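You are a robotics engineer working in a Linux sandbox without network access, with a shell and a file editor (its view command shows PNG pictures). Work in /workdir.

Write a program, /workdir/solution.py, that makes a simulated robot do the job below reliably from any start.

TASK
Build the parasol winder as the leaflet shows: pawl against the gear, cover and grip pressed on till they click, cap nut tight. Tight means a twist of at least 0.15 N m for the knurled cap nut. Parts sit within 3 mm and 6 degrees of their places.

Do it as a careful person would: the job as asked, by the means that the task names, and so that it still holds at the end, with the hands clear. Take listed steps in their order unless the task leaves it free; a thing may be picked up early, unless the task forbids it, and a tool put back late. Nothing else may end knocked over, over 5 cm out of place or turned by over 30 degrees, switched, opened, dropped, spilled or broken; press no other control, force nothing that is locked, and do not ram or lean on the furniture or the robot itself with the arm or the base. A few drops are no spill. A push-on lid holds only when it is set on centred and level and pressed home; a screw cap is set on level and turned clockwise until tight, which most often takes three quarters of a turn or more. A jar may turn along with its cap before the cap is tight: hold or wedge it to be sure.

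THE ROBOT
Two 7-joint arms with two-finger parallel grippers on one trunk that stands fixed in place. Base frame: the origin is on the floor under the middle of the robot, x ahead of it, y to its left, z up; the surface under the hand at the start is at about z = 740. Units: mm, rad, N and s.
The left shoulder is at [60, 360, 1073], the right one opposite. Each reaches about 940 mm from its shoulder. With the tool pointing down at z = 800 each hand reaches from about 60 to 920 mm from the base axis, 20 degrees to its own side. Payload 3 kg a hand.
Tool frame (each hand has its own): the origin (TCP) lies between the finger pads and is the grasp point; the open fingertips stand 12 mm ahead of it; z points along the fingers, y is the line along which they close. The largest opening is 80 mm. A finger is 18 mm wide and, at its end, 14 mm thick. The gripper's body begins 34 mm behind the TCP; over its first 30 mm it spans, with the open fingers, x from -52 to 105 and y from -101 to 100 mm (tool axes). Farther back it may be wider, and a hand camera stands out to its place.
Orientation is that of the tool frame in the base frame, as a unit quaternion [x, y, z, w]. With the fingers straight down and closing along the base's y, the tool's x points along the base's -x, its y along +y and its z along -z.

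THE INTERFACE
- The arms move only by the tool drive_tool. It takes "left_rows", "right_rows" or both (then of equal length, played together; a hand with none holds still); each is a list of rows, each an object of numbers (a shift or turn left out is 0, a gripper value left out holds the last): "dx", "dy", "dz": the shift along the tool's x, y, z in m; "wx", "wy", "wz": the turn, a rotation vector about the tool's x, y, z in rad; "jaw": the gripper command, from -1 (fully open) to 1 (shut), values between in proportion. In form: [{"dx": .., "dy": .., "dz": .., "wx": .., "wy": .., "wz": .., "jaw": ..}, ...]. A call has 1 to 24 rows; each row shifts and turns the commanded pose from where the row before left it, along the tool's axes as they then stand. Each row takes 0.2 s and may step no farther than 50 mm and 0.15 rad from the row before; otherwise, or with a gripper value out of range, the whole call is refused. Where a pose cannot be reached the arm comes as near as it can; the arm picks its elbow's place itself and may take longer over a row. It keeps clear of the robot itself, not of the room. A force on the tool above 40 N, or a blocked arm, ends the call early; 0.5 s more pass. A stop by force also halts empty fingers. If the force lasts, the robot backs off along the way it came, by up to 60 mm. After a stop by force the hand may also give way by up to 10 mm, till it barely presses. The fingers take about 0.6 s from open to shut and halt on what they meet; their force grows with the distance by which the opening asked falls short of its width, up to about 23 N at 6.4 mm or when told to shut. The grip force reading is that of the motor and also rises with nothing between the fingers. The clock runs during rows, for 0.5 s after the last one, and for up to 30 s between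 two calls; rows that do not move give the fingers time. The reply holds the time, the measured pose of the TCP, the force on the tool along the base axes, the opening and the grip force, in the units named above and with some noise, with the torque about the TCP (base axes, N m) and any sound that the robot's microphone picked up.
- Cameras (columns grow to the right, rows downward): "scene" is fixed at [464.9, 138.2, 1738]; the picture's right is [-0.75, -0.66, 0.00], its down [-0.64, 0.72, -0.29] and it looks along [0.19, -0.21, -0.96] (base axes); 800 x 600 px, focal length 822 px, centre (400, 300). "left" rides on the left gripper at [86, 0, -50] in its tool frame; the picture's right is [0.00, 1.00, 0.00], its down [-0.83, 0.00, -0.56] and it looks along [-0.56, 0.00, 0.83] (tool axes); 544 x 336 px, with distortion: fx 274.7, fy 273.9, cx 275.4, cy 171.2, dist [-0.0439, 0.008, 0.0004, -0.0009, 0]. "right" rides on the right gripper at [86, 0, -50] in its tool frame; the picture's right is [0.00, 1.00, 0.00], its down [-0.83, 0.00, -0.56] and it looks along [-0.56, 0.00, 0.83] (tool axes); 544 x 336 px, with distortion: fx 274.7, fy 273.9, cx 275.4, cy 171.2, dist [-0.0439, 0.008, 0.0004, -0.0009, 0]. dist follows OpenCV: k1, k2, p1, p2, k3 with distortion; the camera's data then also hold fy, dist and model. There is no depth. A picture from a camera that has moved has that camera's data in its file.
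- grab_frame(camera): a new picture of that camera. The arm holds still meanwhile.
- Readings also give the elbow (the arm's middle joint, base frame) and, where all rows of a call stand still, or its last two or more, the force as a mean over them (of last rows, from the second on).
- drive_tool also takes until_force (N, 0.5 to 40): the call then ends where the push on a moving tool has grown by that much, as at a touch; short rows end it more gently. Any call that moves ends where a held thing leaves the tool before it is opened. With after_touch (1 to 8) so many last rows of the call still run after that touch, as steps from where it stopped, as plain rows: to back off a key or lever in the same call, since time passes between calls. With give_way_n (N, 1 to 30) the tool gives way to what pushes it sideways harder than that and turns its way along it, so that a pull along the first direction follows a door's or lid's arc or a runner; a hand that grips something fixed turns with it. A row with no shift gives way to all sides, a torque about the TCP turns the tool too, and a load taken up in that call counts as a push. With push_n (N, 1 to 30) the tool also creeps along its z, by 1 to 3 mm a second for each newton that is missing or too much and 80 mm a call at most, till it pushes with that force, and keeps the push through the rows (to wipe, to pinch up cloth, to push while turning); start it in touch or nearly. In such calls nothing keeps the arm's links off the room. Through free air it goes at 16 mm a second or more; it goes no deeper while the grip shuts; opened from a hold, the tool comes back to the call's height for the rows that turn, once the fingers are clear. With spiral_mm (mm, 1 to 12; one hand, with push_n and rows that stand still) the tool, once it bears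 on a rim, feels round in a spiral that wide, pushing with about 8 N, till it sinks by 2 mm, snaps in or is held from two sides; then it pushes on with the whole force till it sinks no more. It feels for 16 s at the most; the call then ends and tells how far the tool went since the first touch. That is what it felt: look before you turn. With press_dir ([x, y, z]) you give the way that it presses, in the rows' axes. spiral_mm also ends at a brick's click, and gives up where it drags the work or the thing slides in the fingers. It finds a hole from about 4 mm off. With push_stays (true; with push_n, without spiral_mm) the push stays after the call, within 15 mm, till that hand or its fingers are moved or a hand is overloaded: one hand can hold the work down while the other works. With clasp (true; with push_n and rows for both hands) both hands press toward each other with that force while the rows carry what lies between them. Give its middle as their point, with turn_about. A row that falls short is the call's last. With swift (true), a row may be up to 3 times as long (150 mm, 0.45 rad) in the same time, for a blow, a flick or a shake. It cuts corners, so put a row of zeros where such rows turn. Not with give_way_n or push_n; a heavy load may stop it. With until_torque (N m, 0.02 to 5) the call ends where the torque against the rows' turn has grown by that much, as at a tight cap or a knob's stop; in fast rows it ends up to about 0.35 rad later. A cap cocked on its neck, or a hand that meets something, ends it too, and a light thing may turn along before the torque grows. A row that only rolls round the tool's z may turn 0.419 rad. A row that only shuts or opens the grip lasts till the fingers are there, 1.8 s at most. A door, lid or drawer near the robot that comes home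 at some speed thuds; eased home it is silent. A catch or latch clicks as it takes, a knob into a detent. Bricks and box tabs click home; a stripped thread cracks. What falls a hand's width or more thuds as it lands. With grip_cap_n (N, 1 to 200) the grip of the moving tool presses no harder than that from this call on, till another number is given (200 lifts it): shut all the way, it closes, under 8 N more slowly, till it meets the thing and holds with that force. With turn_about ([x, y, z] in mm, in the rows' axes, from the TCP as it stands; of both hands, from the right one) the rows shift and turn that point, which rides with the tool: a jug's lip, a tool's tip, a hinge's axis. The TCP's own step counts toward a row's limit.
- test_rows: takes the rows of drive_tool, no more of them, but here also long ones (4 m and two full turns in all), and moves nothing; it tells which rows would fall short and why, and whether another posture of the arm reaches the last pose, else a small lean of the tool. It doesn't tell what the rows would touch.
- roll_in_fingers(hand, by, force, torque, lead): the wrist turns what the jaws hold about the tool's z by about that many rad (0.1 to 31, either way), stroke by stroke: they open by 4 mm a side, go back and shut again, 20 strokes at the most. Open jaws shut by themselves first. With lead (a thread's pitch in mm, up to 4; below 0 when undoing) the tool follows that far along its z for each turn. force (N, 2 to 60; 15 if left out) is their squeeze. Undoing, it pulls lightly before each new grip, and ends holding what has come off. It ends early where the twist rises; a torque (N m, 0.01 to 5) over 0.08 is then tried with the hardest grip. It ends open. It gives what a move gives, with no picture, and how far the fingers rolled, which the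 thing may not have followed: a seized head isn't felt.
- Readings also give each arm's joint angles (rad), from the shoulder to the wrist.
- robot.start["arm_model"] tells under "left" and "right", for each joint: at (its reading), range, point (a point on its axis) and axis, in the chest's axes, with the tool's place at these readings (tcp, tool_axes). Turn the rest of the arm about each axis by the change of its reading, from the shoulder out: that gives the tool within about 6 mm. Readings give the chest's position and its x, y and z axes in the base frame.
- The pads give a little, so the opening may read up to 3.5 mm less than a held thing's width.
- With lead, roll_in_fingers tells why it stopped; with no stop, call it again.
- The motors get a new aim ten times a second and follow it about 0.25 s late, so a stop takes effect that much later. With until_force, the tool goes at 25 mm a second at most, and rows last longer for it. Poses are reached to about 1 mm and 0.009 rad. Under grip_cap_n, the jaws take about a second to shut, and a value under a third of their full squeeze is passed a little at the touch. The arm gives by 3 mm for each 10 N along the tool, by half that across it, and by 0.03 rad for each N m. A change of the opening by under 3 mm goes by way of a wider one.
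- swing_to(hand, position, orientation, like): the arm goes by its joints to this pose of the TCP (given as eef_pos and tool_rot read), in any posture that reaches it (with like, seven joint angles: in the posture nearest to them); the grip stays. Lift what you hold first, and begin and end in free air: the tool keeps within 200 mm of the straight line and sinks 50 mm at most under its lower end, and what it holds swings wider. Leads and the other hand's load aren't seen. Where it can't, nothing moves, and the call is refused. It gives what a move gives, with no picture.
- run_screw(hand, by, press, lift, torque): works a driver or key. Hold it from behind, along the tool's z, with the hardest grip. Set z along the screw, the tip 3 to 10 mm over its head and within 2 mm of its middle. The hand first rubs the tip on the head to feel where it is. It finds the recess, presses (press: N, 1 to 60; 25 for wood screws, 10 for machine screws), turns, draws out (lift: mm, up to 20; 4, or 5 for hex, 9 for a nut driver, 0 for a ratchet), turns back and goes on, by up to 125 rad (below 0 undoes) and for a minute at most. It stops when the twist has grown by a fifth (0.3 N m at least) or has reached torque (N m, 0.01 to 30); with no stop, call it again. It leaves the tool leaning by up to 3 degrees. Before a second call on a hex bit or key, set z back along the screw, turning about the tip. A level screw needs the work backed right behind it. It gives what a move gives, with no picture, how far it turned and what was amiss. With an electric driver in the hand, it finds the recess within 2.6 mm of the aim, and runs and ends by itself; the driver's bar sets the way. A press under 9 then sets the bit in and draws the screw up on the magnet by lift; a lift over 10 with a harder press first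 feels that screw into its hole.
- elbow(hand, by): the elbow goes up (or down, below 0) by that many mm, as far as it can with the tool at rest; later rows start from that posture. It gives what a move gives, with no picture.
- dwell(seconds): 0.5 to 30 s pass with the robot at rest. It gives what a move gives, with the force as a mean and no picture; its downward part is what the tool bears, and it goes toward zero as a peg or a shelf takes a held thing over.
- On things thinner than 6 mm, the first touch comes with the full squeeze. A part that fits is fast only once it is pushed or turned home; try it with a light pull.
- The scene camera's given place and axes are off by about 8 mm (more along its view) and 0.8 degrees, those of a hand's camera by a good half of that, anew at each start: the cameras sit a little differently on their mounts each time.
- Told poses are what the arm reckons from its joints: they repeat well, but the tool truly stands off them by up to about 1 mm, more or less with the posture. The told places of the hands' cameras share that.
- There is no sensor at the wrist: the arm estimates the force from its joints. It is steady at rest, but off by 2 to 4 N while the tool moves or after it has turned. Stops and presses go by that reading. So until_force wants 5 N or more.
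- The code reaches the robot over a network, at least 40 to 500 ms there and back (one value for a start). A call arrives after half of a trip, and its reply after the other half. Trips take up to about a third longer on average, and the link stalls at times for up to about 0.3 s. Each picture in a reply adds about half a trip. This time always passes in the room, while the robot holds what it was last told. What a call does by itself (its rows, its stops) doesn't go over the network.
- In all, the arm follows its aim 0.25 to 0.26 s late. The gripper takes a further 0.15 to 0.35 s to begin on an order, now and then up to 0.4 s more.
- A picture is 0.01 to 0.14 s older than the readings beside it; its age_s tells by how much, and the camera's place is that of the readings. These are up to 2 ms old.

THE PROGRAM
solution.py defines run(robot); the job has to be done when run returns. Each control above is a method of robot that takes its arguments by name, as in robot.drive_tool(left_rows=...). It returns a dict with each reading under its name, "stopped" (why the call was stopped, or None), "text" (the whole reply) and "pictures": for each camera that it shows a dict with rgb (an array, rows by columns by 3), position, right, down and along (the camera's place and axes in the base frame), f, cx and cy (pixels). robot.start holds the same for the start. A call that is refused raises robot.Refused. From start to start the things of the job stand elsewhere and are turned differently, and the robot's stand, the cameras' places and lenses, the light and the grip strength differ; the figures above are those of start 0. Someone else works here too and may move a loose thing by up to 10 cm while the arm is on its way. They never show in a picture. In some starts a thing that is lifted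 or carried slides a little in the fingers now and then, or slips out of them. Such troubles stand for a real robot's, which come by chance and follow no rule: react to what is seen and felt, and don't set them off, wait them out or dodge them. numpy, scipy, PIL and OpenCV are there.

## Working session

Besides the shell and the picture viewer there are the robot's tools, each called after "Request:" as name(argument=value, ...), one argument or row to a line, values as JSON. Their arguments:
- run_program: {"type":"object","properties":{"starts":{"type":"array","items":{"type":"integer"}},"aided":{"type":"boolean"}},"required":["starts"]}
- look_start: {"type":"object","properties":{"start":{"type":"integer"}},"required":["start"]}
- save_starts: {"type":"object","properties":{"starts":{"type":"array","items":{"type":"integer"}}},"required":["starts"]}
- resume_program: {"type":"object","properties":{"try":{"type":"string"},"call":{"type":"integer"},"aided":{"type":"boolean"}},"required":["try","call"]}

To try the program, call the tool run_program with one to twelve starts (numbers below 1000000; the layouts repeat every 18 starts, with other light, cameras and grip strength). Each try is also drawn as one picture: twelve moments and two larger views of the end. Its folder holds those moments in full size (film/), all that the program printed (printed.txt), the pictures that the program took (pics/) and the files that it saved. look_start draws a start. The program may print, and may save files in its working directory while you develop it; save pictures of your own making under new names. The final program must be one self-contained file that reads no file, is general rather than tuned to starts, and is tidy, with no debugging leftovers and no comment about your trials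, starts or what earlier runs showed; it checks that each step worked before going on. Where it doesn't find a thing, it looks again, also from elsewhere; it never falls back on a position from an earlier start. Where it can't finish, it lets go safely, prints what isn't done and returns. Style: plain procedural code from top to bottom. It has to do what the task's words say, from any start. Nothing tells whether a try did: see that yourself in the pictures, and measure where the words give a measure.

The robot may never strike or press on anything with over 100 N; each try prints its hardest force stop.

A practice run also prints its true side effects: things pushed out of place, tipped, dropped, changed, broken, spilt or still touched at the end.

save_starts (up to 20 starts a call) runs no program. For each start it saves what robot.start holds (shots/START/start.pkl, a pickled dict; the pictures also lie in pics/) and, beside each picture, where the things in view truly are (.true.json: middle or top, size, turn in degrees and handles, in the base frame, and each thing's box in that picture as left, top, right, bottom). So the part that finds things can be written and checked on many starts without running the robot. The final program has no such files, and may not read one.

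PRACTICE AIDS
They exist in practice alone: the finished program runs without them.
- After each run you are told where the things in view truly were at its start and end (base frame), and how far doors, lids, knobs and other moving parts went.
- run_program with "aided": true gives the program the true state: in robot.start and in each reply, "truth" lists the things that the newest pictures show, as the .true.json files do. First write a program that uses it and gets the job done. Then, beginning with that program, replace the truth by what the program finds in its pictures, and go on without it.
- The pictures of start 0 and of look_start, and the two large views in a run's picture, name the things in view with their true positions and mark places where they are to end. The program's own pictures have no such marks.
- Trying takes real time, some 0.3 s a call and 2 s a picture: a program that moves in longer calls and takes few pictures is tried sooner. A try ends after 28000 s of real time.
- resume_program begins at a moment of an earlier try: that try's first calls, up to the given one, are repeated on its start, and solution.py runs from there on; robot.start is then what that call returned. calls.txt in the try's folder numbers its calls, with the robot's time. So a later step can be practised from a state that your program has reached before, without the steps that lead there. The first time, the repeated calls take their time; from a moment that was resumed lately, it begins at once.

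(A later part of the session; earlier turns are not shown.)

```bash
cd /workdir; cat dev/p4_move.py dev/p5_find.py
```

```text
# ---------------------------------------------------------------- arms

HANDS = {"left": 1, "right": -1}
OTHER = {"left": "right", "right": "left"}
DOWN = turn(y=np.pi)
STILL = {"dx": 0.0}
world = {}


def require(condition, trouble):
    if not condition:
        raise RuntimeError(trouble)


def command(name, **arguments):
    """Calls the robot, keeps its newest readings, and notes the sounds of clips that take or give."""
    try:
        reply = getattr(world["robot"], name)(**arguments)
    except world["robot"].Refused as refusal:
        raise RuntimeError(f"{name} was refused ({refusal})") from refusal
    if "left_eef_pos" in reply:
        world["reply"] = reply
    sounds = " ".join(line for line in reply["text"].splitlines() if line.startswith("heard"))
    if "snap" in sounds:
        world["clicked"].add(world["pressed"])
    if "pop" in sounds:
        world["clicked"].discard("cover")
    return reply


def reading(hand, name):
    return np.array(world["reply"][f"{hand}_{name}"], float)


def tool(hand):
    return frame(reading(hand, "eef_pos"), Rotation.from_quat(reading(hand, "tool_rot")).as_matrix())


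def hand_pose(place, yaw=0.0, pitch=0.0):
    """Fingers down; at yaw 0 the camera is on the robot's side, and a pitch above 0 raises it."""
    return shift(*place) @ turn(z=yaw) @ turn(y=pitch) @ DOWN


def arm_state(hand, joints):
    """The tool's pose at these joint angles, and its motion for each joint."""
    model = world["robot"].start["arm_model"][hand]
    pose = frame(world["robot"].start["chest position"], np.transpose(world["robot"].start["chest axes"]))
    axes, points = [], []
    for point, axis, angle in zip(np.array(model["point"]), np.array(model["axis"]), joints - model["at"]):
        axes.append(pose[:3, :3] @ axis)
        points.append(carry(pose, point))
        link = turn(*(axis * angle))
        link[:3, 3] = point - link[:3, :3] @ point
        pose = pose @ link
    pose = pose @ frame(model["tcp"], np.transpose(model["tool_axes"]))
    return pose, np.c_[np.cross(axes, pose[:3, 3] - points) / 400, axes].T


def bearing(hand, pose):
    x, y, _ = pose[:3, 3] - world["robot"].start["arm_model"][hand]["point"][0]
    return np.arctan2(y, x)


def wrist_yaw(hand, pose):
    """The tool's turn about the vertical, counted within the range of the last joint."""
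    axes = pose @ DOWN
    yaw = np.arctan2(axes[1, 0] - axes[0, 1], axes[0, 0] + axes[1, 1])
    middle = bearing(hand, pose) - HANDS[hand] * np.pi / 4
    return middle + wrap(yaw - middle)


def posture(hand, pose):
    """Joint angles, elbow up, that reach a pose, and how far they stay from their limits (below 0: no reach)."""
    low, high = np.transpose(world["robot"].start["arm_model"][hand]["range"])
    low[3] = max(low[3], 0.5)
    side, towards = HANDS[hand], bearing(hand, pose)
    joints = np.array([-side * towards, 0.5, 0, 1.9, 0, 0.75, side * (wrist_yaw(hand, pose) - towards)])
    ease = np.array([1, 1, 0.3, 1, 1, 1, 1])
    for _ in range(25):
        reached, motion = arm_state(hand, joints)
        error = np.r_[(pose[:3, 3] - reached[:3, 3]) / 400, turn_of(pose @ inv(reached))]
        if norm(error) < 0.002:
            return joints, min((joints - low).min(), (high - joints).min())
        step = ease * (motion.T @ np.linalg.solve((motion * ease) @ motion.T + 0.002 * np.eye(6), error))
        joints = np.clip(joints + step / max(1, 2 * norm(step)), low, high)
    return joints, -1.0


def glide(hand, start, goal, step, spin):
    """Poses from start to goal in even steps, turning the way that the wrist can."""
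    yaws = [wrist_yaw(hand, pose) for pose in (start, goal)]
    first, last = (pose @ turn(z=yaw) for pose, yaw in zip((start, goal), yaws))
    angle = abs(yaws[1] - yaws[0]) + norm(turn_of(inv(first) @ last))
    count = int(np.ceil(max(norm(goal[:3, 3] - start[:3, 3]) / step, angle / spin, 1e-6)))
    return [between(first, last, share) @ turn(z=-np.interp(share, (0, 1), yaws))
            for share in np.arange(1, count + 1) / count]


def rows_of(poses):
    rows = []
    for before, after in zip(poses, poses[1:]):
        step = inv(before) @ after
        values = np.r_[step[:3, 3] / 1000, turn_of(step)].tolist()
        rows.append(dict(zip(("dx", "dy", "dz", "wx", "wy", "wz"), values)))
    return rows


def route(hand, goals, step=40.0, spin=0.14):
    poses = [world["aim"][hand]]
    for goal in goals:
        poses += glide(hand, poses[-1], goal, step, spin)
    return rows_of(poses)


def drive(hand, rows, **options):
    return command("drive_tool", **{f"{hand}_rows": rows}, **options)


def go(hand, *goals, step=40.0, spin=0.14, **options):
    """Moves through the poses. Rows count from the commanded pose, which is not told, so it is tracked here."""
    start = world["aim"][hand]
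    rows = route(hand, goals, step, spin) + ([] if options else [STILL])
    for first in range(0, len(rows), 24):
        reply = drive(hand, rows[first:first + 24], **options)
        if reply["stopped"]:
            break
    miss = inv(goals[-1]) @ tool(hand)
    arrived = not reply["stopped"] and norm(miss[:3, 3]) < 4 and norm(turn_of(miss)) < 0.03
    trust = 0.25 + min(0.5, norm(goals[-1][:3, 3] - start[:3, 3]) / 400)
    world["aim"][hand] = between(goals[-1], tool(hand), trust) if arrived else tool(hand)
    return arrived


def swing(hand, goal):
    """Moves the empty hand by its joints, in stages; unlike rows, this keeps the elbow up and off the walls."""
    for pose in glide(hand, world["aim"][hand], goal, 220, 1.6):
        joints, margin = posture(hand, pose)
        try:
            require(margin > 0, "no posture")
            reply = command("swing_to", hand=hand, position=pose[:3, 3].tolist(), like=joints.tolist(),
                            orientation=Rotation.from_matrix(pose[:3, :3]).as_quat().tolist())
        except RuntimeError:
            if not go(hand, pose, step=30):
                return False
            continue
        arrived = not reply["stopped"] and norm(tool(hand)[:3, 3] - pose[:3, 3]) < 4
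        world["aim"][hand] = pose if arrived else tool(hand)
        if reply["stopped"]:
            return False
    return True


def rest(seconds=0.5):
    return command("dwell", seconds=seconds)


def open_to(hand, width, **options):
    drive(hand, [{"jaw": float(np.clip(1 - width / 40, -1, 1))}], **options)
    return float(reading(hand, "gripper_width"))


def at_height(pose, z):
    return shift(z=z - pose[2, 3]) @ pose


# ---------------------------------------------------------------- finding things

def hues(rgb):
    """Log colour as warmth, greenness and brightness."""
    return np.log(rgb + 8) @ np.array([[1, 0, -1], [-0.5, 1, -0.5], [1 / 3, 1 / 3, 1 / 3]], np.float32).T


def table_grid(step):
    x, y = np.meshgrid(np.arange(290.0, 1000, step), np.arange(-520.0, 520, step), indexing="ij")
    return np.dstack([x, y, np.full(x.shape, TABLE_HEIGHT + BOARD_THICKNESS)])


def table_hue(views):
    """The hue that one camera gives the grey table, which fills most of the survey pictures."""
    return np.median([hues(view["rgb"][:200:4, ::4]) for view in views], axis=(0, 1, 2))


def find_board(views):
    """The housing's rough pose, from the green mat around it; None if no such mat shows."""
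    cells = table_grid(3)
    green, seen = np.zeros(cells.shape[:2]), np.zeros(cells.shape[:2])
    for view in views:
        pixels = project(view, cells)
        hue = hues(sample(cv2.blur(view["rgb"], (3, 3)), pixels)) - world["grey"][view["hand"]]
        free = sample(view["free"], pixels, cv2.INTER_NEAREST) * (pixels[..., 1] < 225)
        green += free * (hue[..., 1] > 0.09) * (abs(hue[..., 0]) < 0.35)
        seen += free
    labels, count = ndimage.label(ndimage.binary_opening(green > 0.4 * seen + 0.1, iterations=2))
    if count == 0:
        return None
    mat = cells[labels == np.bincount(labels.ravel())[1:].argmax() + 1]
    middle, size, angle = cv2.minAreaRect(mat[:, :2].astype(np.float32))
    if abs(max(size) - 595) > 40 or abs(min(size) - 245) > 30:
        return None
    board = shift(*middle, mat[0, 2]) @ turn(z=np.radians(angle + 90 * (size[0] < size[1])))
    poses = [board @ turn(z=yaw) @ shift(y=-35) for yaw in (0, np.pi)]
    return min(poses, key=lambda pose: (green / (seen + 0.1))[
        (abs(carry(inv(pose), cells)[..., :2]) < (100, 55)).all(-1)].mean())


def calibrate(views, housing):
    """One camera's mount and the housing's pose from views all round it, and how well they match."""
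    shape, pole = SHAPES["housing"], SHAPES["pole"]
    seen = []
    for view in views:
        offsets = np.vstack([grid(22, 22, 1) + depth * UP for depth in range(-15, 16, 3)]) @ view["pose"][:3, :3].T
        poses = [housing @ turn(z=yaw) for yaw in np.linspace(-0.03, 0.03, 5)]
        scores = np.array([sweep([view], shape, pose, offsets, [(pole, pose)], 2) for pose in poses])
        pose = shift(*offsets[scores.max(0).argmax()]) @ poses[scores.max(1).argmax()]
        pose = refine([view], shape, pose, (5, 5, 5, 0.02, 0.02, 0.03), (6, 6, 6, 5, 5, 4, 4, 3), [(pole, pose)])
        seen.append(inv(view["pose"]) @ pose)
    mount, play = np.eye(4), np.zeros((len(views), 6))
    spread = np.r_[(20, 20, 20, 0.05, 0.05, 0.05, 20, 20, 20, 0.05), np.tile((0.2,) * 3 + (0.0007,) * 3, len(views))]
    for reach in (0, 0, 0, 5, 5, 4, 4, 3, 3, 2, 2):
        normal, push = np.diag(spread ** -2), -np.r_[np.zeros(10), play.ravel()] * spread ** -2
        for i, view in enumerate(views):
            camera = mounted(view, mount @ shift(*play[i, :3]) @ turn(*play[i, 3:]))["pose"]
            pose = housing if reach else camera @ seen[i]
            points, gain, offset, weight = match_edges(view, shape, pose, reach or 2, [(pole, pose)])
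            offset = offset + ((points - carry(housing @ inv(pose), points)) * gain).sum(1)
            rows = np.zeros((len(points), len(spread)))
            rows[:, :6] = -np.c_[gain @ camera[:3, :3], np.cross(points - camera[:3, 3], gain) @ camera[:3, :3]]
            rows[:, 6:10] = np.c_[gain, np.cross(points - housing[:3, 3], gain)[:, 2]]
            rows[:, 10 + 6 * i:16 + 6 * i] = rows[:, :6]
            normal += rows.T @ (rows * weight[:, None])
            push += rows.T @ (weight * offset)
        step = np.linalg.solve(normal, push)
        mount = mount @ shift(*step[:3]) @ turn(*step[3:6])
        housing = shift(*step[6:9]) @ housing @ turn(z=step[9])
        play += step[10:].reshape(-1, 6)
    return mount, housing, min(agreement([mounted(view, mount)], shape, housing, [(pole, housing)]) for view in views)


def find_leaflet(views):
    """The pose of the leaflet that leans behind the board, or None."""
    shape, housing = SHAPES["leaflet"], world["poses"]["housing"]
    offsets = grid(24, 14, 2) @ housing[:3, :3].T
    views = sorted(views, key=lambda view: -view["pose"][:3, 3] @ housing[:3, 1])[:6]
    best, found = 0.3, None
    for x, y, _ in grid(4, 2, 1) * [50, 28, 0]:
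        for yaw in np.radians((-4, -2, 0, 2, 4)):
            pose = housing @ shift(x, 215 + y, -BOARD_THICKNESS) @ turn(z=yaw) @ turn(x=LEAFLET_SLOPE)
            scores = sweep(views, shape, pose, offsets)
            if scores.max() > best:
                best, found = scores.max(), shift(*offsets[scores.argmax()]) @ pose
    return None if found is None else refine(views, shape, found, (5, 5, 0.1, 0.001, 0.001, 0.03))


def without_board_edges(view):
    """Mutes the long edges of the board, which would lend support to wrong poses of a part beside them."""
    across = np.zeros(view["rgb"].shape[:2] + (2,), np.float32)
    for name in ("board", "mat"):
        _, pixels, normals, _ = seen_edges(view, SHAPES[name], world["poses"]["board"])
        for pixel, normal in zip(pixels, normals):
            ends = np.rint(pixel + np.outer((-5, 5), normal[::-1] * (1, -1))).astype(int).tolist()
            cv2.line(across, *ends, normal.tolist(), 5)
    nx, ny, slope = across[..., :1], across[..., 1:], view["slope"]
    along = norm(slope[..., :3] * ny - slope[..., 3:] * nx, axis=2)
    slope[norm(slope[..., :3] * nx + slope[..., 3:] * ny, axis=2) > 4 * along] *= 0.05
    view.pop("maps", None)
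    return view


def beyond_board(points):
    """How far points lie outside the board's two pairs of edges; below 0 within."""
    return abs(carry(inv(world["poses"]["board"]), points)[..., :2] - (0, 35)) - (300, 125)


def ground(points):
    return world["poses"]["board"][2, 3] - BOARD_THICKNESS * (beyond_board(points).max(-1) > 0)


def set_down(name, axes, place, height):
    """A part's pose with these axes, its middle over the place and its lowest point at the height."""
    x, y, _ = place - carry(axes, SHAPES[name]["middle"])
    return shift(x, y, height - carry(axes, SHAPES[name]["corners"])[:, 2].min()) @ axes


def rest_poses(name, place, reach):
    """The ways in which a part can rest near a place: upright, toppled, or leaning on the board's edge.

    In a wide search, a long part may also lie with only one of its ends near the place.
    """
    board, corners = world["poses"]["board"], SHAPES[name]["corners"]
    extent = np.ptp(corners[:, 0])
    upright = [turn(z=yaw) for yaw in np.arange(0, 2 * np.pi / (FOLDS[name] or 360), 7 / extent)]
    toppled = [turn(z=yaw) @ turn(x=tilt) for tilt in TOPPLED[name] for yaw in
               np.arange(0, 2 * np.pi / (1 if tilt < 3 else FOLDS[name] or 360), 9 / SHAPES[name]["span"])]
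    beyond, poses = beyond_board(place), []
    if beyond.max() < reach:
        poses += [set_down(name, axes, place, board[2, 3]) for axes in upright + toppled]
    if beyond.max() > -reach:
        for axis in np.flatnonzero(abs(beyond) < reach + extent / 2):
            outward = board[:3, axis] * np.sign(carry(inv(board), place)[axis])
            toppled += [turn(*(lean * np.cross(UP, outward))) @ axes for axes in upright
                        for lean in np.arcsin(BOARD_THICKNESS / extent * np.array([1.05, 1.4, 1.8]))]
        poses += [set_down(name, axes, place, board[2, 3] - BOARD_THICKNESS) for axes in upright + toppled]
    if name in ("spindle", "grip") and reach > 10:
        poses += [shift(*(end * SHAPES[name]["middle"][2] * pose[:2, 2])) @ pose
                  for pose in poses if abs(pose[2, 2]) < 0.2 for end in (-0.9, 0.9)]
    return poses


def things_but(name, place, reach=160):
    """Shape and pose of the known things that may hide a place."""
    return [(SHAPES[other], pose) for other, pose in world["poses"].items()
            if other not in (name, "board", "leaflet")
            and norm(carry(pose, SHAPES[other]["corners"]) - place, axis=1).min() < reach]


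def search(views, name, place, reach, shadow=0, guesses=()):
    """The pose near a place in which a part matches the views best, and how well."""
    shape, offsets, others = SHAPES[name], grid(reach, reach, 1.0), things_but(name, place, 60)
    if 0 < beyond_board(place).max() < 30:
        others.append((SHAPES["board"], shift(z=-0.5) @ world["poses"]["board"]))
    tried = []
    for pose in rest_poses(name, place, reach) + list(guesses):
        scores = sweep(views, shape, pose, offsets)
        tried.append((scores.max(), shift(*offsets[scores.argmax()]) @ pose))
    tried.sort(key=lambda entry: -entry[0])
    fits = []
    for _, pose in tried[:5] + [entry for entry in tried[5:] if tilt_of(entry[1]) < 0.01][:3]:
        slack = 0.003 if tilt_of(pose) < 0.01 else 0.1
        pose = refine(views, shape, pose, (3, 3, 1, slack, slack, 0.2), (5, 4, 4, 3, 3, 2), others)
        fits.append((agreement(views, shape, pose, others) - 0.3 * slack, pose))
    score, pose = max(fits, key=lambda entry: entry[0])
    return score * colour_fit(name, colour_of(views, name, pose) - shadow) ** 0.3, pose


def colour_fit(name, hue):
    leeway = np.array([0.09, 0.06, 0.3]) + 0.25 * np.abs(COLOURS[name]) * (1, 1, 0)
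    return np.exp(-0.5 * (((hue - COLOURS[name]) / leeway) ** 2).sum(-1))


def colour_of(views, name, pose):
    covered = [hues(view["rgb"][silhouette(view, bodies_of(name, pose)) * view["free"] > 0])
               - world["grey"][view["hand"]] for view in views]
    return np.median(np.vstack(covered + [np.full(3, 9)]), axis=0)


def likely_places(views, name, count):
    """Places where the views show the part's colour and, but for the plain cover, edges that run all ways."""
    cells = table_grid(3)
    cells[..., 2] = ground(cells) + min(SHAPES[name]["middle"][2] * 1.3, 25)
    known = [body for other, pose in world["poses"].items() if other not in (name, "board")
             for body in bodies_of(other, pose)]
    merit, seen = np.zeros(cells.shape[:2]), np.full(cells.shape[:2], 0.5)
    for view in views:
        unknown = view["free"] * (1 - silhouette(view, known, 3))
        fit = cv2.blur(unknown * colour_fit(name, hues(view["rgb"]) - world["grey"][view["hand"]]), (13, 13))
        if name != "cover":
            edges = np.array([cv2.blur(edge * unknown, (17, 17)) for edge in edge_maps(view)], np.float32) / 255
            fit *= (edges[:4] * edges[4:]).mean(0)
        pixels = project(view, cells)
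        merit += sample(fit * unknown, pixels)
        seen += sample(unknown, pixels, cv2.INTER_NEAREST)
    merit = ndimage.gaussian_filter(merit / seen, np.ptp(SHAPES[name]["corners"][:, 0]) / 9)
    merit *= (beyond_board(cells) < (170, 220)).all(-1)
    peaks = (merit == ndimage.maximum_filter(merit, 7)) & (merit > 0.1 * merit.max())
    return cells[peaks][np.argsort(-merit[peaks])[:count]]


def best_views(views, name, place):
    """The nearest views that show a place."""
    def shows(view):
        blocked = any(hidden(shape, carry(inv(pose), [place]), carry(inv(pose), view["pose"][:3, 3]))[0]
                      for shape, pose in things_but(name, place, 80))
        return not blocked and sample(view["free"], project(view, place + grid(8, 8, 8)), cv2.INTER_NEAREST).all()
    return sorted(filter(shows, views), key=lambda view: norm(view["pose"][:3, 3] - place))[:4]


def detect(views, name):
    """The scores and poses of a part's best matches anywhere in the views, the best first."""
    matches = []
    for place in likely_places(views, name, 6):
        near = best_views(views, name, place)
        if len(near) > 1:
            matches.append(search(near, name, place, 8 + SHAPES[name]["span"] // 7))
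            if matches[-1][0] > (0.5 if name in ("spindle", "grip", "spacer") else 0.38):
                break
    return sorted(matches, key=lambda match: -match[0])


def turned_as_its_bore(views, spool):
    """The round spool's pose, turned so that the corners of its bore lie where the views are darkest."""
    points = carry(spool, np.c_[ring(6.2, 120), np.full(120, 18)])
    tone = sum(np.log(sample(view["rgb"], project(view, points))[:, 2] + 10) for view in views)
    return spool @ turn(z=np.angle(-tone @ np.exp(1j * np.pi * np.arange(120) / 10)) / 6)


def pose_in_hand(view, name, held):
    """Where a held part is in the tool frame; it may have slid or turned between the pads."""
    shape, axes, pads = SHAPES[name], view["tool"][:3, :3], (0, 0, 6)
    slides = grid(7, 7, 0.5)[:, [0, 2, 1]]
    best = 0
    for pitch in np.linspace(-0.2, 0.2, 9):
        for yaw in np.linspace(-0.48, 0.48, 25) if name in ("pawl", "crank") else (-0.04, 0, 0.04):
            pose = view["tool"] @ about(pads, turn(y=pitch)) @ held @ turn(z=yaw)
            scores = sweep([view], shape, pose, slides @ axes.T, every=1)
            scores *= 1 - 0.03 * norm(slides, axis=1) - abs(pitch)
            if scores.max() >= best:
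                best, found = scores.max(), shift(*(axes @ slides[scores.argmax()])) @ pose
    found = refine([view], shape, found, (0.4, 0.5, 0.3, 0.005, 0.01, 0.04), (6, 5, 4, 4, 3, 2), axes=axes)
    return inv(view["tool"]) @ found


def pose_on_winder(views, name, seat):
    """A part's pose at or above its seat, and how well it matches the views."""
    shape, others = SHAPES[name], things_but(name, seat[:3, 3])
    heights = np.arange(-3.0, SEATS[name][1] + 4)[:, None] * UP
    poses = [seat @ turn(z=yaw) for yaw in (np.linspace(-0.5, 0.5, 21) if FOLDS[name] and name != "spool" else [0])]
    scores = np.array([sweep(views, shape, pose, heights, others, 1) for pose in poses])
    pose = shift(*heights[scores.max(0).argmax()]) @ poses[scores.max(1).argmax()]
    pose = refine(views, shape, pose, (1, 1, 1, 0.02, 0.02, 0.1), (6, 6, 5, 4, 3, 2), others)
    return agreement(views, shape, pose, others), pose
```

```bash
cd /workdir; cat dev/p6_plan.py dev/p7_look.py
```

```text
# ---------------------------------------------------------------- planning

# The ways to hold each part: its width there, the place along its x, the heights between which
# the pads touch it, and the hand's possible turns in degrees.
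ANY_TURN = range(0, 360, 15)
HOLDS = {"bush": [(24, 0, 12, 18.6, ANY_TURN)],
         "spindle": [(11, 0, 48, 72, range(0, 360, 60)), (12, 0, 54, 61, ANY_TURN), (12, 0, 36, 43, ANY_TURN),
                     (10, 0, 2, 8, ANY_TURN)],
         "spool": [(38, 0, 8, 18, ANY_TURN), (38, 0, 12, 18, ANY_TURN)],
         "gear": [(40, 0, 1.5, 8, range(15, 360, 30)), (40, 0, 3.5, 8, range(15, 360, 30))],
         "pawl": [(14, -1, 2, 9, (0, 180)), (14, -1, 4, 9, (0, 180))],
         "spacer": [(23, 0, 4, 14, ANY_TURN), (23, 0, 8, 14, ANY_TURN), (23, 0, 0, 6, ANY_TURN)],
         "cover": [(58, 14, 34, 43, (0, 180))],
         "crank": [(24, 0, 4, 16, (-20, 0, 20, 160, 180, 200)), (24, 0, 11.2, 16, ANY_TURN),
                   (8, 60.3, 14, 27, ANY_TURN)],
         "nut": [(26, 0, 2, 10, range(0, 360, 18)), (26, 0, 5, 10, range(0, 360, 18))],
         "grip": [(22, 0, 14, 38, ANY_TURN), (22, 0, 26, 38, ANY_TURN), (22, 0, 15, 22, ANY_TURN),
                  (22, 0, 2, 9, ANY_TURN)]}
# Each part's place on the housing, and how far above it the part first meets the others and is let go.
SEATS = {"bush": (shift(-18, 0, 44.6), 12, 4), "spindle": (shift(-18, 0, 47.4), 16, 0),
         "spool": (shift(-18, 0, 67), 64, 14), "gear": (shift(-18, 0, 85), 46, 3),
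         "pawl": (shift(20, 11, 85.3) @ turn(z=np.radians(229)), 9.5, 0), "spacer": (shift(-18, 0, 93), 38, 1),
         "cover": (shift(-18, 0, 56), 75, 0), "crank": (shift(-18, 0, 107), 24, 0),
         "nut": (shift(-18, 0, 123), 8, 0), "grip": (shift(42, 0, 117), 18, 0)}
# How far above its place a part may stand once it is set on.
PROUD = dict.fromkeys(ORDER, 2.0) | {"nut": 10.0}
KEYED = ("spool", "gear", "crank")
HAND_BODY = np.array([[(-24, -101, -110), (24, 101, -34)], [(-52, -55, -220), (55, 55, -42)],
                      [(55, -20, -100), (106, 20, -30)]], float)
TRAVEL_HEIGHT = TABLE_HEIGHT + 205
PARKED = {hand: hand_pose((390, side * 370, TABLE_HEIGHT + 260)) for hand, side in HANDS.items()}


def obstacles(*but):
    """Points on all known things."""
    clouds = [carry(pose, SHAPES[name]["edges"][:, :3]) for name, pose in world["poses"].items() if name not in but]
    if "leaflet" in world["poses"]:
        clouds.append(carry(world["poses"]["leaflet"], grid(216, 152, 8) + (0, 154, 3)))
    return np.vstack(clouds)


def clearance(pose, width, cloud):
    """The gap between the hand and the points of a cloud, up to 15; below 0 at the ground or near the walls."""
    boxes = np.vstack([finger_boxes(width), HAND_BODY])
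    corners = carry(pose, box_corners(boxes))
    x, y, _ = carry(inv(world["poses"]["board"]), corners).T
    if (corners[..., 2] - ground(corners)).min() < 0.3 or abs(x).max() > 555 or y.max() > 365:
        return -1.0
    points = carry(inv(pose), cloud[cloud[:, 2] > corners[..., 2].min() - 0.3])
    points = points[norm(points[:, :2], axis=1) < 125, None]
    return norm(np.maximum(np.maximum(boxes[:, 0] - points, points - boxes[:, 1]), 0), axis=2).min(initial=15)


def travel_pose(pose):
    return at_height(pose, max(pose[2, 3], TRAVEL_HEIGHT))


def in_reach(hand, *poses):
    """Whether the arm reaches the poses, keeping clear of the other one where that is parked."""
    return all(HANDS[hand] * pose[1, 3] > -260 and norm(pose[:2, 3] - PARKED[OTHER[hand]][:2, 3]) > 235
               and posture(hand, pose)[1] > 0.1 for pose in poses)


def grasps(name, pitches):
    """Poses of the tool in a part's frame, each with the part's width there and a cost."""
    rise = world["poses"][name][2, :2]
    for width, x, low, high, turns in HOLDS[name]:
        for spin in np.radians(turns) + (np.arctan2(rise[1], rise[0]) if turns is ANY_TURN else 0):
            for pitch in pitches:
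                grasp = hand_pose((x, 0, (low + high) / 2), spin, pitch) @ shift(z=(high - low) / 2 - 12)
                yield grasp, width, 2 * abs(pitch) + 4 / (high - low)


def alike(name, pose):
    """The poses that look the same as this one."""
    count = FOLDS[name] or 24
    return [pose @ turn(z=2 * np.pi * k / count) for k in range(count)]


def strain(hand, pose):
    """How far a pose is from the hand's easiest: on its own side, fingers down, wrist in mid range."""
    twist = wrist_yaw(hand, pose) - bearing(hand, pose) + HANDS[hand] * np.pi / 4
    return 0.03 * twist ** 2 + tilt_of(pose @ DOWN) + max(0, -HANDS[hand] * pose[1, 3]) / 300


def plan(name, hands, pitches, goals_for):
    """The easiest way to move a part, or None; goals_for gives the poses to which a grasp may bring it."""
    cloud, picks = obstacles(name), []
    for grasp, width, cost in grasps(name, pitches):
        pose = world["poses"][name] @ grasp
        gap = clearance(pose, width + 6, cloud) if pose[2, 2] < -0.4 else 0
        if gap > 1.5:
            picks += [(cost + strain(hand, pose) + 5 / gap, hand, grasp, width, gap) for hand in hands]
    least, best = np.inf, None
    for cost, hand, grasp, width, room in sorted(picks, key=lambda pick: pick[0]):
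        pose = world["poses"][name] @ grasp
        if cost + 0.5 > least:
            break
        if not in_reach(hand, pose, travel_pose(pose)):
            continue
        ends = [(clearance(goal @ grasp, width + 6, cloud), goal) for goal in goals_for(grasp)]
        ends = [(cost + strain(hand, goal @ grasp) + 5 * tilt_of(goal) + 5 / gap, goal) for gap, goal in ends if gap > 1]
        for total, goal in sorted(ends, key=lambda end: end[0]):
            if total < least and in_reach(hand, goal @ grasp, travel_pose(goal @ grasp)):
                least, best = total, {"name": name, "hand": hand, "grasp": grasp, "goal": goal, "width": width,
                                      "opening": width + 6 + min(room - 1.5, 8)}
    return best


def plan_fitting(name, hands, pitches=(0, -0.17, 0.17, -0.35, 0.35)):
    """A move to the part's place, with the hand close enough to the bore to push the part home."""
    seat, _, drop = SEATS[name]
    goals = alike(name, world["poses"]["housing"] @ shift(z=drop) @ seat)
    move = plan(name, hands, pitches, lambda grasp: goals if grasp[0, 3] < 25 else [])
    return move and dict(move, fitting=True)


def free_spot(name):
    """A flat place within easy reach of both hands that has room round it."""
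    radius = SHAPES[name]["span"] / 2
    spots = carry(world["poses"]["board"], grid(270, 170, 15) - (0, 50, 0))
    spots = spots[abs(beyond_board(spots).max(1)) > radius + 20]
    room = spatial.KDTree(obstacles(name, "board")[:, :2]).query(spots[:, :2])[0]
    return spots[(np.minimum(room, radius + 90) - norm(spots[:, :2] - (520, 0), axis=1) / 8).argmax()]


def plan_setting_down(name, hands):
    """A move to a free spot, where the part is let go upright, or so nearly that it drops flat, or else lying."""
    spot, size, now = free_spot(name), np.ptp(SHAPES[name]["corners"], axis=0), tilt_of(world["poses"][name])
    most = min(0.5 * np.arctan2(size[1], size[2]), now / 3)
    tilts = np.unique(np.outer((-1, 1), (0, most / 2, most, min(now, 1.7) * (now > 1))).round(1))
    move = plan(name, hands, np.radians(range(-170, 181, 10)), lambda grasp: [
        set_down(name, turn(z=yaw) @ turn(*(tilt * grasp[:3, 1])), spot, ground(spot) + 1)
        for yaw in np.radians(ANY_TURN[::2]) for tilt in tilts if name != "spindle" or abs(tilt) > 1])
    return move and dict(move, fitting=False)


def plan_move(name, hands=HANDS):
    """A move to the part's place if there is one, else to a free spot; a toppled spindle is fitted aslant."""
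    return (name == ORDER[len(world["fitted"])] and plan_fitting(name, hands)
            or name == "spindle" and plan_fitting(name, hands, np.radians(range(-90, 91, 10)))
            or plan_setting_down(name, hands))


def in_the_way(name):
    """The nearest loose part that keeps the hands from this one, or None."""
    poses, middle = world["poses"], carry(world["poses"][name], SHAPES[name]["middle"])
    gaps = {other: norm(carry(pose, SHAPES[other]["edges"][:, :3]) - middle, axis=1).min()
            for other, pose in poses.items() if other in ORDER and other not in world["fitted"] + [name, "spindle"]}
    near = [other for other in sorted(gaps, key=gaps.get) if gaps[other] < 120]
    for other in near:
        pose = poses.pop(other)
        move = plan_move(name)
        poses[other] = pose
        if move:
            return other
    return near[0] if near else None


def aimed(place, distance, yaw, pitch):
    """The tool pose at which its camera looks at a place."""
    return hand_pose(place, yaw, pitch) @ shift(*-carry(CAMERA, distance * UP))


def outlooks(hand, place, yaw, others=(), spread=0.6, used=()):
    """Two new poses, one on each side of a yaw, from which a hand's camera sees a place past the others."""
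    cloud, poses = obstacles(), []
    for side in (-1, 1):
        tries = [(abs(aside - spread) + 2 * abs(pitch) + distance / 40, aimed(place, distance, yaw + side * aside, pitch))
                 for aside in np.arange(-2.4, 3, 0.3) for pitch in (0, 0.35, -0.3) for distance in (135, 165, 200)]
        for _, pose in sorted(tries, key=lambda entry: entry[0]):
            eye = carry(pose, CAMERA[:3, 3])
            if (all(norm(eye - carry(other, CAMERA[:3, 3])) > 70 for other in (*poses, *used))
                    and clearance(shift(z=-12) @ pose, 80, cloud) >= 15
                    and not any(hidden(shape, carry(inv(at), place + grid(8, 8, 8)), carry(inv(at), eye)).any()
                                for shape, at in others) and in_reach(hand, pose, travel_pose(pose))):
                poses.append(pose)
                break
    return poses


# ---------------------------------------------------------------- looking round

def look(hand, holding=False):
    rest()
    picture = command("grab_frame", camera=hand)["pictures"][hand]
    return dict(make_view(picture, reading(hand, "gripper_width") + 8 * holding, world["mount"][hand]), hand=hand)


def travel(hand, pose):
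    """Goes up, across and down to a pose; a held part is carried slowly."""
    above, over = travel_pose(world["aim"][hand]), travel_pose(pose)
    if world["held"]:
        arrived = go(hand, above, over, pose, step=30)
        check_hold()
    else:
        arrived = ((above[2, 3] < world["aim"][hand][2, 3] + 16 or go(hand, above, step=30)) and swing(hand, over)
                   and (over[2, 3] < pose[2, 3] + 0.1 or go(hand, pose, step=30)))
    require(arrived, f"the {hand} hand did not get where it should")


def rise(hand):
    if tool(hand)[2, 3] < TRAVEL_HEIGHT - 5:
        go(hand, shift(z=25) @ world["aim"][hand], step=6)
        go(hand, travel_pose(world["aim"][hand]), step=25)


def park(hand):
    if norm(tool(hand)[:3, 3] - PARKED[hand][:3, 3]) > 20:
        travel(hand, PARKED[hand])


def take_turn(hand):
    """Parks the other hand, and puts the winder where this hand's camera and joints reckon it to be."""
    park(OTHER[hand])
    if hand in world["housing"]:
        change = world["housing"][hand] @ inv(world["poses"]["housing"])
        for name in FIXED + tuple(world["fitted"]):
            world["poses"][name] = change @ world["poses"][name]


def views_from(hand, poses):
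    take_turn(hand)
    if reading(hand, "gripper_width") < 75:
        rise(hand)
        open_to(hand, 80)
    views = []
    for pose in poses:
        if in_reach(hand, pose):
            travel(hand, pose)
            views.append(look(hand))
    return views


def survey():
    """Views of the whole table, by each hand of its own side, and from another direction each time."""
    yaw = (0, 0.9, -0.6, 1.8)[world["surveys"] % 4]
    world["surveys"] += 1
    spots = [(400, 290), (520, 290), (640, 290), (750, 290), (750, 90), (640, 90), (500, 90), (360, 90)]
    return [view for hand, side in HANDS.items() for view in views_from(hand, [
        hand_pose((x, side * y, TABLE_HEIGHT + 190), -side * yaw, 0.1 * (x < 700)) for x, y in spots])]


def find_winder():
    """Finds the board, the housing and the leaflet, calibrates both hand cameras, and gives the survey's views."""
    views = []
    for _ in range(3):
        views += survey()
        world["grey"] = {hand: table_hue([view for view in views if view["hand"] == hand]) for hand in HANDS}
        housing = find_board(views)
        if housing is not None:
            break
    require(housing is not None, "the board was not found")
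    for hand, side in HANDS.items():
        for aside in (0, 0.25, -0.25):
            around = views_from(hand, [
                aimed(carry(housing, 50 * UP), distance, -side * (yaw + aside), pitch) for yaw, pitch, distance in
                [(-0.6, 0, 150), (0.3, -0.25, 180), (1.3, 0, 150), (2.0, 0.45, 160), (2.9, 0, 150)]])
            world["mount"][hand], seen, quality = calibrate(around, housing)
            if quality > 0.28:
                break
        require(quality > 0.22, "the housing was not recognised")
        world["poses"].update(dict.fromkeys(FIXED, seen))
        housing = world["housing"][hand] = seen
    views = [mounted(view, world["mount"][view["hand"]]) for view in views]
    leaflet = find_leaflet(views)
    if leaflet is not None:
        world["poses"]["leaflet"] = leaflet
    return [without_board_edges(view) for view in views]


def find_parts(views, names):
    for name in COLOURS:
        if name in names:
            matches = detect(views, name)
            if matches and matches[0][0] > 0.25:
                world["poses"][name] = matches[0][1]


def locate(hand, name, yaw):
    """Measures a loose part from close by, and from further round unless it clearly stands; False if it is gone."""
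    known, views, used = world["poses"][name], [], []
    place = carry(known, SHAPES[name]["middle"])
    for spread in (0.6, 1.6):
        around = outlooks(hand, place, yaw, things_but(name, place, 80), spread, used)
        used += around
        views += [without_board_edges(view) for view in views_from(hand, around)]
        score, pose = search(views, name, place, 9, HAND_SHADOW, [known])
        if score > 0.38 and tilt_of(pose) < 0.05:
            break
    if score < 0.26:
        del world["poses"][name]
        return False
    world["poses"][name] = turned_as_its_bore(views, pose) if name == "spool" else pose
    return True


def nearer_hand(pose):
    return "left" if pose[1, 3] > 0 else "right"


def find_again(name):
    """Surveys the table anew, and looks closely at whatever may be the part."""
    for _ in range(4):
        views = [without_board_edges(view) for view in survey()]
        for score, pose in detect(views, name)[:4]:
            if score > 0.15:
                world["poses"][name] = pose
                if locate(nearer_hand(pose), name, 0):
                    return
        others = set(ORDER) - {name, *world["fitted"]}
        for other in others:
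            world["poses"].pop(other, None)
        find_parts(views, others)
    raise LookupError(f"the {name} was not found")


def inspect(hand, name):
    """Looks for a part at or above its place, and at the spindle; gives how much too high it sits, or infinity."""
    take_turn(hand)
    seat = world["poses"]["housing"] @ SEATS[name][0]
    place = carry(seat, SHAPES[name]["middle"])
    world["poses"].setdefault(name, shift(z=SEATS[name][1] / 2) @ seat)
    views = views_from(hand, outlooks(hand, place + 15 * UP * (place[2] < seat[2, 3] + 10), 0))
    score, pose = pose_on_winder(views, name, seat)
    if score < 0.28:
        if name not in world["fitted"]:
            del world["poses"][name]
        return np.inf
    world["poses"][name] = pose
    if "spindle" in world["fitted"] and name not in ("nut", "grip"):
        world["poses"]["spindle"] = refine(views, SHAPES["spindle"], world["poses"]["spindle"],
                                           (0.5, 0.5, 0.2, 0.01, 0.01, 0.05), others=things_but("spindle", place))
    return pose[2, 3] - seat[2, 3]
```

```bash
cd /workdir; cat dev/p8_hold.py dev/p9_work.py
```

```text
# ---------------------------------------------------------------- handling

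def check_hold():
    move = world["held"]
    width = reading(move["hand"], "gripper_width")
    if width < 3:
        world["held"] = None
    require(abs(width - move["width"] + 1) < 3.5, f"the {move['name']} slipped in or from the fingers")


def take_hold(move, force=200):
    """Closes the fingers on a part, after a last look whether it is still there."""
    hand, name = move["hand"], move["name"]
    take_turn(hand)
    pose = world["poses"][name]
    open_to(hand, move["opening"])
    travel(hand, shift(z=45) @ pose @ move["grasp"])
    view, shape = look(hand), SHAPES[name]
    there = agreement([view], shape, refine([view], shape, pose, (1, 1, 0.3, 0.003, 0.003, 0.03)))
    require(there > 0.15, f"the {name} has moved")
    if not go(hand, pose @ move["grasp"], step=4, until_force=10):
        go(hand, shift(z=1) @ tool(hand))
    rest()
    require(norm((inv(pose @ move["grasp"]) @ tool(hand))[:3, 3]) < 4, f"something is in the way to the {name}")
    drive(hand, [{"jaw": 1}], grip_cap_n=min(force, 6))
    drive(hand, [{"jaw": 1}, STILL], grip_cap_n=force)
    require(abs(reading(hand, "gripper_width") - move["width"] + 1) < 3.5, f"the {name} was not grasped")


def pick_up(move):
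    take_hold(move)
    source = world["poses"].pop(move["name"])
    move.update(source=source, held=inv(tool(move["hand"])) @ source)
    world["held"] = move
    rise(move["hand"])
    check_hold()


def let_go(hand):
    world["held"] = None
    open_to(hand, reading(hand, "gripper_width") + 7, grip_cap_n=200)
    rise(hand)


def put_down(move, goal):
    hand, name, pose = move["hand"], move["name"], goal @ inv(move["held"])
    travel(hand, shift(z=14) @ pose)
    go(hand, pose, step=2, until_force=7)
    let_go(hand)
    middle = carry(goal, SHAPES[name]["middle"])
    upright = set_down(name, turn(z=yaw_of(goal)), middle, ground(middle))
    world["poses"][name] = upright if tilt_of(goal) < 1 else goal


def clear_hands():
    """Puts a held part back where it came from, and opens and lifts both hands."""
    world["aim"] = {hand: tool(hand) for hand in HANDS}
    move = world["held"]
    if move:
        try:
            rise(move["hand"])
            put_down(move, move["source"])
        except RuntimeError as trouble:
            print(f"The {move['name']} could not be put back: {trouble}.")
    for hand in HANDS:
        let_go(hand)


def target(name, goal):
    """A part's place, moved and turned to where the part that it goes into or onto was last seen."""
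    under, point = {"spindle": ("bush", (0, 0, 18)), "grip": ("crank", (60.3, 0, 24))}.get(name, ("spindle", (0, 0, 74)))
    if name in ("bush", "pawl"):
        return goal
    pose = world["poses"][under]
    x, y, _ = carry(pose, point) - goal[:3, 3]
    return shift(x, y) @ goal @ turn(z=(name in KEYED) * wrap(yaw_of(pose) - yaw_of(goal), np.pi / 3))


def press(hand, force, **options):
    drive(hand, [STILL] * 6, push_n=force, press_dir=(-tool(hand)[2, :3]).tolist(), **options)
    world["aim"][hand] = tool(hand)


def press_till_click(hand, name):
    for force in (6, 9, 12, 16):
        if name not in world["clicked"]:
            press(hand, force)
    return name in world["clicked"]


def take_aim(move, trial):
    """The tool's pose that puts the held part at its place; later trials vary what the camera measures worst."""
    hand, name = move["hand"], move["name"]
    view = look(hand, True)
    check_hold()
    move["held"] = pose_in_hand(view, name, move["held"])
    if name == "grip":
        world["poses"]["crank"] = refine(
            [view], SHAPES["crank"], world["poses"]["crank"], (0.5, 1, 0.05, 0.001, 0.001, 0.03), (9, 7, 5, 4, 3, 2),
            [(SHAPES[name], view["tool"] @ move["held"])], world["poses"]["housing"][:3, :3])
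    goal = target(name, move["goal"]) @ turn(z=0.12 * trial * (name in KEYED))
    return goal @ inv(view["tool"] @ move["held"]) @ tool(hand) @ shift(x=1.2 * trial * (name == "grip"))


def lower(hand, name, height):
    """Lowers the tool to a height, feeling round where the part catches; tells whether the part went home."""
    for _ in range(3):
        go(hand, at_height(world["aim"][hand], height - 2 * (SEATS[name][2] == 0)), step=2, until_force=7)
        check_hold()
        caught = tool(hand)[2, 3] - height
        if caught > PROUD[name] and name not in world["clicked"]:
            press(hand, 8, spiral_mm=3)
        if tool(hand)[2, 3] - height <= PROUD[name] or name in world["clicked"]:
            return name != "cover" or press_till_click(hand, name)
        if tool(hand)[2, 3] - height > caught - 1.5:
            break
    return False


def lower_gently(hand, name, height):
    """As lower, but with no feeling round: that would turn the crank away and lever the cover off."""
    for _ in range(3):
        go(hand, at_height(world["aim"][hand], height - 3), step=1, until_force=5)
        check_hold()
        if name in world["clicked"] or tool(hand)[2, 3] < height + 4:
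            return press_till_click(hand, name)
        if tool(hand)[2, 3] > height + 10:
            break
    return False


def insert(move):
    """Brings a held part to its place; where it does not go on, the hand lifts it and aims anew."""
    hand, name = move["hand"], move["name"]
    _, entry, drop = SEATS[name]
    world["pressed"] = name
    travel(hand, shift(z=entry - drop + 14) @ target(name, move["goal"]) @ inv(move["held"]))
    for trial in (0, 1, -1, 2, -2, 3, -3):
        home = take_aim(move, trial)
        go(hand, shift(z=entry - drop + 4) @ home, step=3, spin=0.05)
        if (lower_gently if name == "grip" else lower)(hand, name, home[2, 3]):
            return
        go(hand, at_height(world["aim"][hand], home[2, 3] + entry - drop + 14), step=3)
        require(name != "grip" or "cover" in world["clicked"], "the cover has sprung off")
    raise RuntimeError(f"the {name} does not go on")


# ---------------------------------------------------------------- the steps of the job

NUT_LEAD = 1.25
# The twist on the crank, in N m, for each mm by which the hand that braces it gives way.
BRACE_STIFFNESS = 0.154


def next_move(name):
    """Measures a part from close by and plans its move; None if no hand gets at it."""
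    pose, move = world["poses"][name], plan_move(name)
    hand = move["hand"] if move else nearer_hand(pose)
    yaw = wrist_yaw(hand, pose @ move["grasp"]) if move else 0
    require(locate(hand, name, yaw), f"the {name} is not where it was seen")
    return plan_move(name, [hand]) or plan_move(name)


def is_fitted(hand, name):
    if inspect(hand, name) < PROUD[name]:
        world["fitted"].append(name)
    return name in world["fitted"]


def fit(name):
    """Makes one move towards fitting a part; True once it sits at its place."""
    if name not in world["poses"] and is_fitted("right", name):
        return True
    if name not in world["poses"]:
        find_again(name)
    if name == "grip":
        require(click_home("cover") and inspect("right", "crank") < PROUD["crank"], "the crank is not ready for the grip")
    move = next_move(name)
    if not move:
        other = in_the_way(name)
        move = other and next_move(other)
    require(move, f"no hand can get at the {name}")
    pick_up(move)
    if not move["fitting"]:
        put_down(move, move["goal"])
        return False
    insert(move)
    let_go(move["hand"])
    return is_fitted(move["hand"], name)


def click_home(name):
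    """If the cover has sprung off, presses it down again with the fingertips astride the crank."""
    if name not in world["clicked"]:
        world["pressed"] = name
        take_turn("left")
        touch = world["poses"][name] @ hand_pose((21, 0, 42.6), 0, -0.15) @ shift(z=-12)
        open_to("left", 26)
        travel("left", shift(z=25) @ touch)
        go("left", shift(z=-3) @ touch, step=2, until_force=6)
        press_till_click("left", name)
        rise("left")
    return name in world["clicked"]


def swivel(name, pivot, angle):
    """Takes a fitted part lightly, turns it about an upright axis, and looks at it again."""
    goal = about(pivot, turn(z=angle)) @ world["poses"][name]
    step = inv(world["poses"][name]) @ goal
    move = plan(name, HANDS, (0,), lambda grasp: [goal])
    require(move, f"no hand can get at the {name}")
    take_hold(move, 5)
    go(move["hand"], world["aim"][move["hand"]] @ inv(move["grasp"]) @ step @ move["grasp"], step=1, spin=0.03)
    let_go(move["hand"])
    require(inspect(move["hand"], name) < PROUD[name], f"the {name} has left its place")


def turn_into_place(name):
    """Turns the pawl against the gear, or the spindle so that the crank will point along the housing."""
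    yaw, leeway = np.radians({"pawl": (220.5, 1.5), "spindle": (0, 3)}[name])
    error = wrap(yaw_of(inv(world["poses"]["housing"]) @ world["poses"][name]) - yaw, 2 * np.pi / FOLDS[name])
    if abs(error) < leeway:
        return True
    swivel(name, world["poses"][name][:3, 3], -error)
    return False


def line_up(name):
    """Turns the crank by its grip till it points along the housing."""
    housing = world["poses"]["housing"]
    aside = carry(inv(housing) @ world["poses"][name], SHAPES[name]["middle"])[1]
    if abs(aside) < 1.5:
        return True
    swivel(name, carry(housing, SEATS["crank"][0][:3, 3]), -aside / 60)
    return False


def brace_crank():
    """Closes the right hand round the crank's end, so that the spindle cannot turn along with the nut."""
    brace = world["housing"]["right"] @ hand_pose((48, 3.3, 119), np.pi, -1.0)
    take_turn("right")
    open_to("right", 45)
    travel("right", shift(z=40) @ brace)
    require(go("right", brace, step=4, until_force=10), "the crank cannot be braced")
    drive("right", [{"jaw": 1 - width / 40} for width in (35, 27, 22, 19, 16.5)])


def tighten(name):
    """Screws the nut down stroke by stroke with the left hand, till the bracing hand feels it tight."""
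    height = inspect("left", name)
    require(height < PROUD[name], "the nut has left the spindle")
    seated = world["housing"]["left"] @ SEATS[name][0] @ hand_pose((0, 0, 14), 0.8)
    brace_crank()
    open_to("left", 38)
    travel("left", shift(z=height + 30) @ seated)
    require(go("left", shift(z=height) @ seated, step=4, until_force=10), "the nut cannot be reached")
    twists, tight = [0, 0], False
    while len(twists) < 90 and not tight:
        if reading("left", "elbow")[1] > 380:
            command("elbow", hand="left", by=100)
        world["aim"]["left"] = tool("left")
        go("left", shift(z=max(height, -0.5)) @ seated)
        drive("left", [{"jaw": 1}, STILL], grip_cap_n=200)
        require(abs(reading("left", "gripper_width") - 25) < 2.5, "the nut was not grasped")
        slack = tool("right")[:3, 3]
        for _ in range(2):
            drive("left", [{"wz": np.pi / 25, "dz": NUT_LEAD / 50 / 1000}] * 5)
            twists.append(BRACE_STIFFNESS * (slack - tool("right")[:3, 3]) @ world["housing"]["right"][:3, 1])
            height -= NUT_LEAD / 10
            tight = twists[-1] > 0.27 or min(twists[-3:]) > 0.16
            if tight:
                break
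        open_to("left", 38)
    world["aim"] = {hand: tool(hand) for hand in HANDS}
    rise("left")
    park("left")
    open_to("right", 45)
    rise("right")
    return inspect("right", name) < 1.5 and tight


STEPS = ((fit, "bush"), (fit, "spindle"), (turn_into_place, "spindle"), (fit, "spool"), (fit, "gear"),
         (fit, "pawl"), (turn_into_place, "pawl"), (fit, "spacer"), (fit, "cover"), (fit, "crank"), (fit, "nut"),
         (tighten, "nut"), (fit, "grip"), (line_up, "grip"), (click_home, "cover"))


def persist(step, name):
    """Repeats a step until it tells that it is done."""
    for _ in range(10):
        try:
            if step(name):
                return
        except RuntimeError as trouble:
            print(f"Trying again: {trouble}.")
            clear_hands()
    raise RuntimeError("ten attempts failed")


def run(robot):
    world.update(robot=robot, reply=robot.start, mount=dict.fromkeys(HANDS, np.eye(4)), housing={}, poses={},
                 fitted=[], clicked=set(), pressed=None, held=None, surveys=0)
    world["aim"] = {hand: tool(hand) for hand in HANDS}
    to_do = list(STEPS)
    try:
        find_parts(find_winder(), ORDER)
        while to_do:
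            persist(*to_do[0])
            del to_do[0]
        print("The winder is built.")
    except (RuntimeError, LookupError) as trouble:
        left = ", ".join(f"{step.__name__.replace('_', ' ')} the {name}" for step, name in to_do)
        print(f"Stopped because {trouble}. Not done: {left}.")
    for hand in HANDS:
        try:
            park(hand)
        except RuntimeError as trouble:
            print(f"Not parked: {trouble}.")
```

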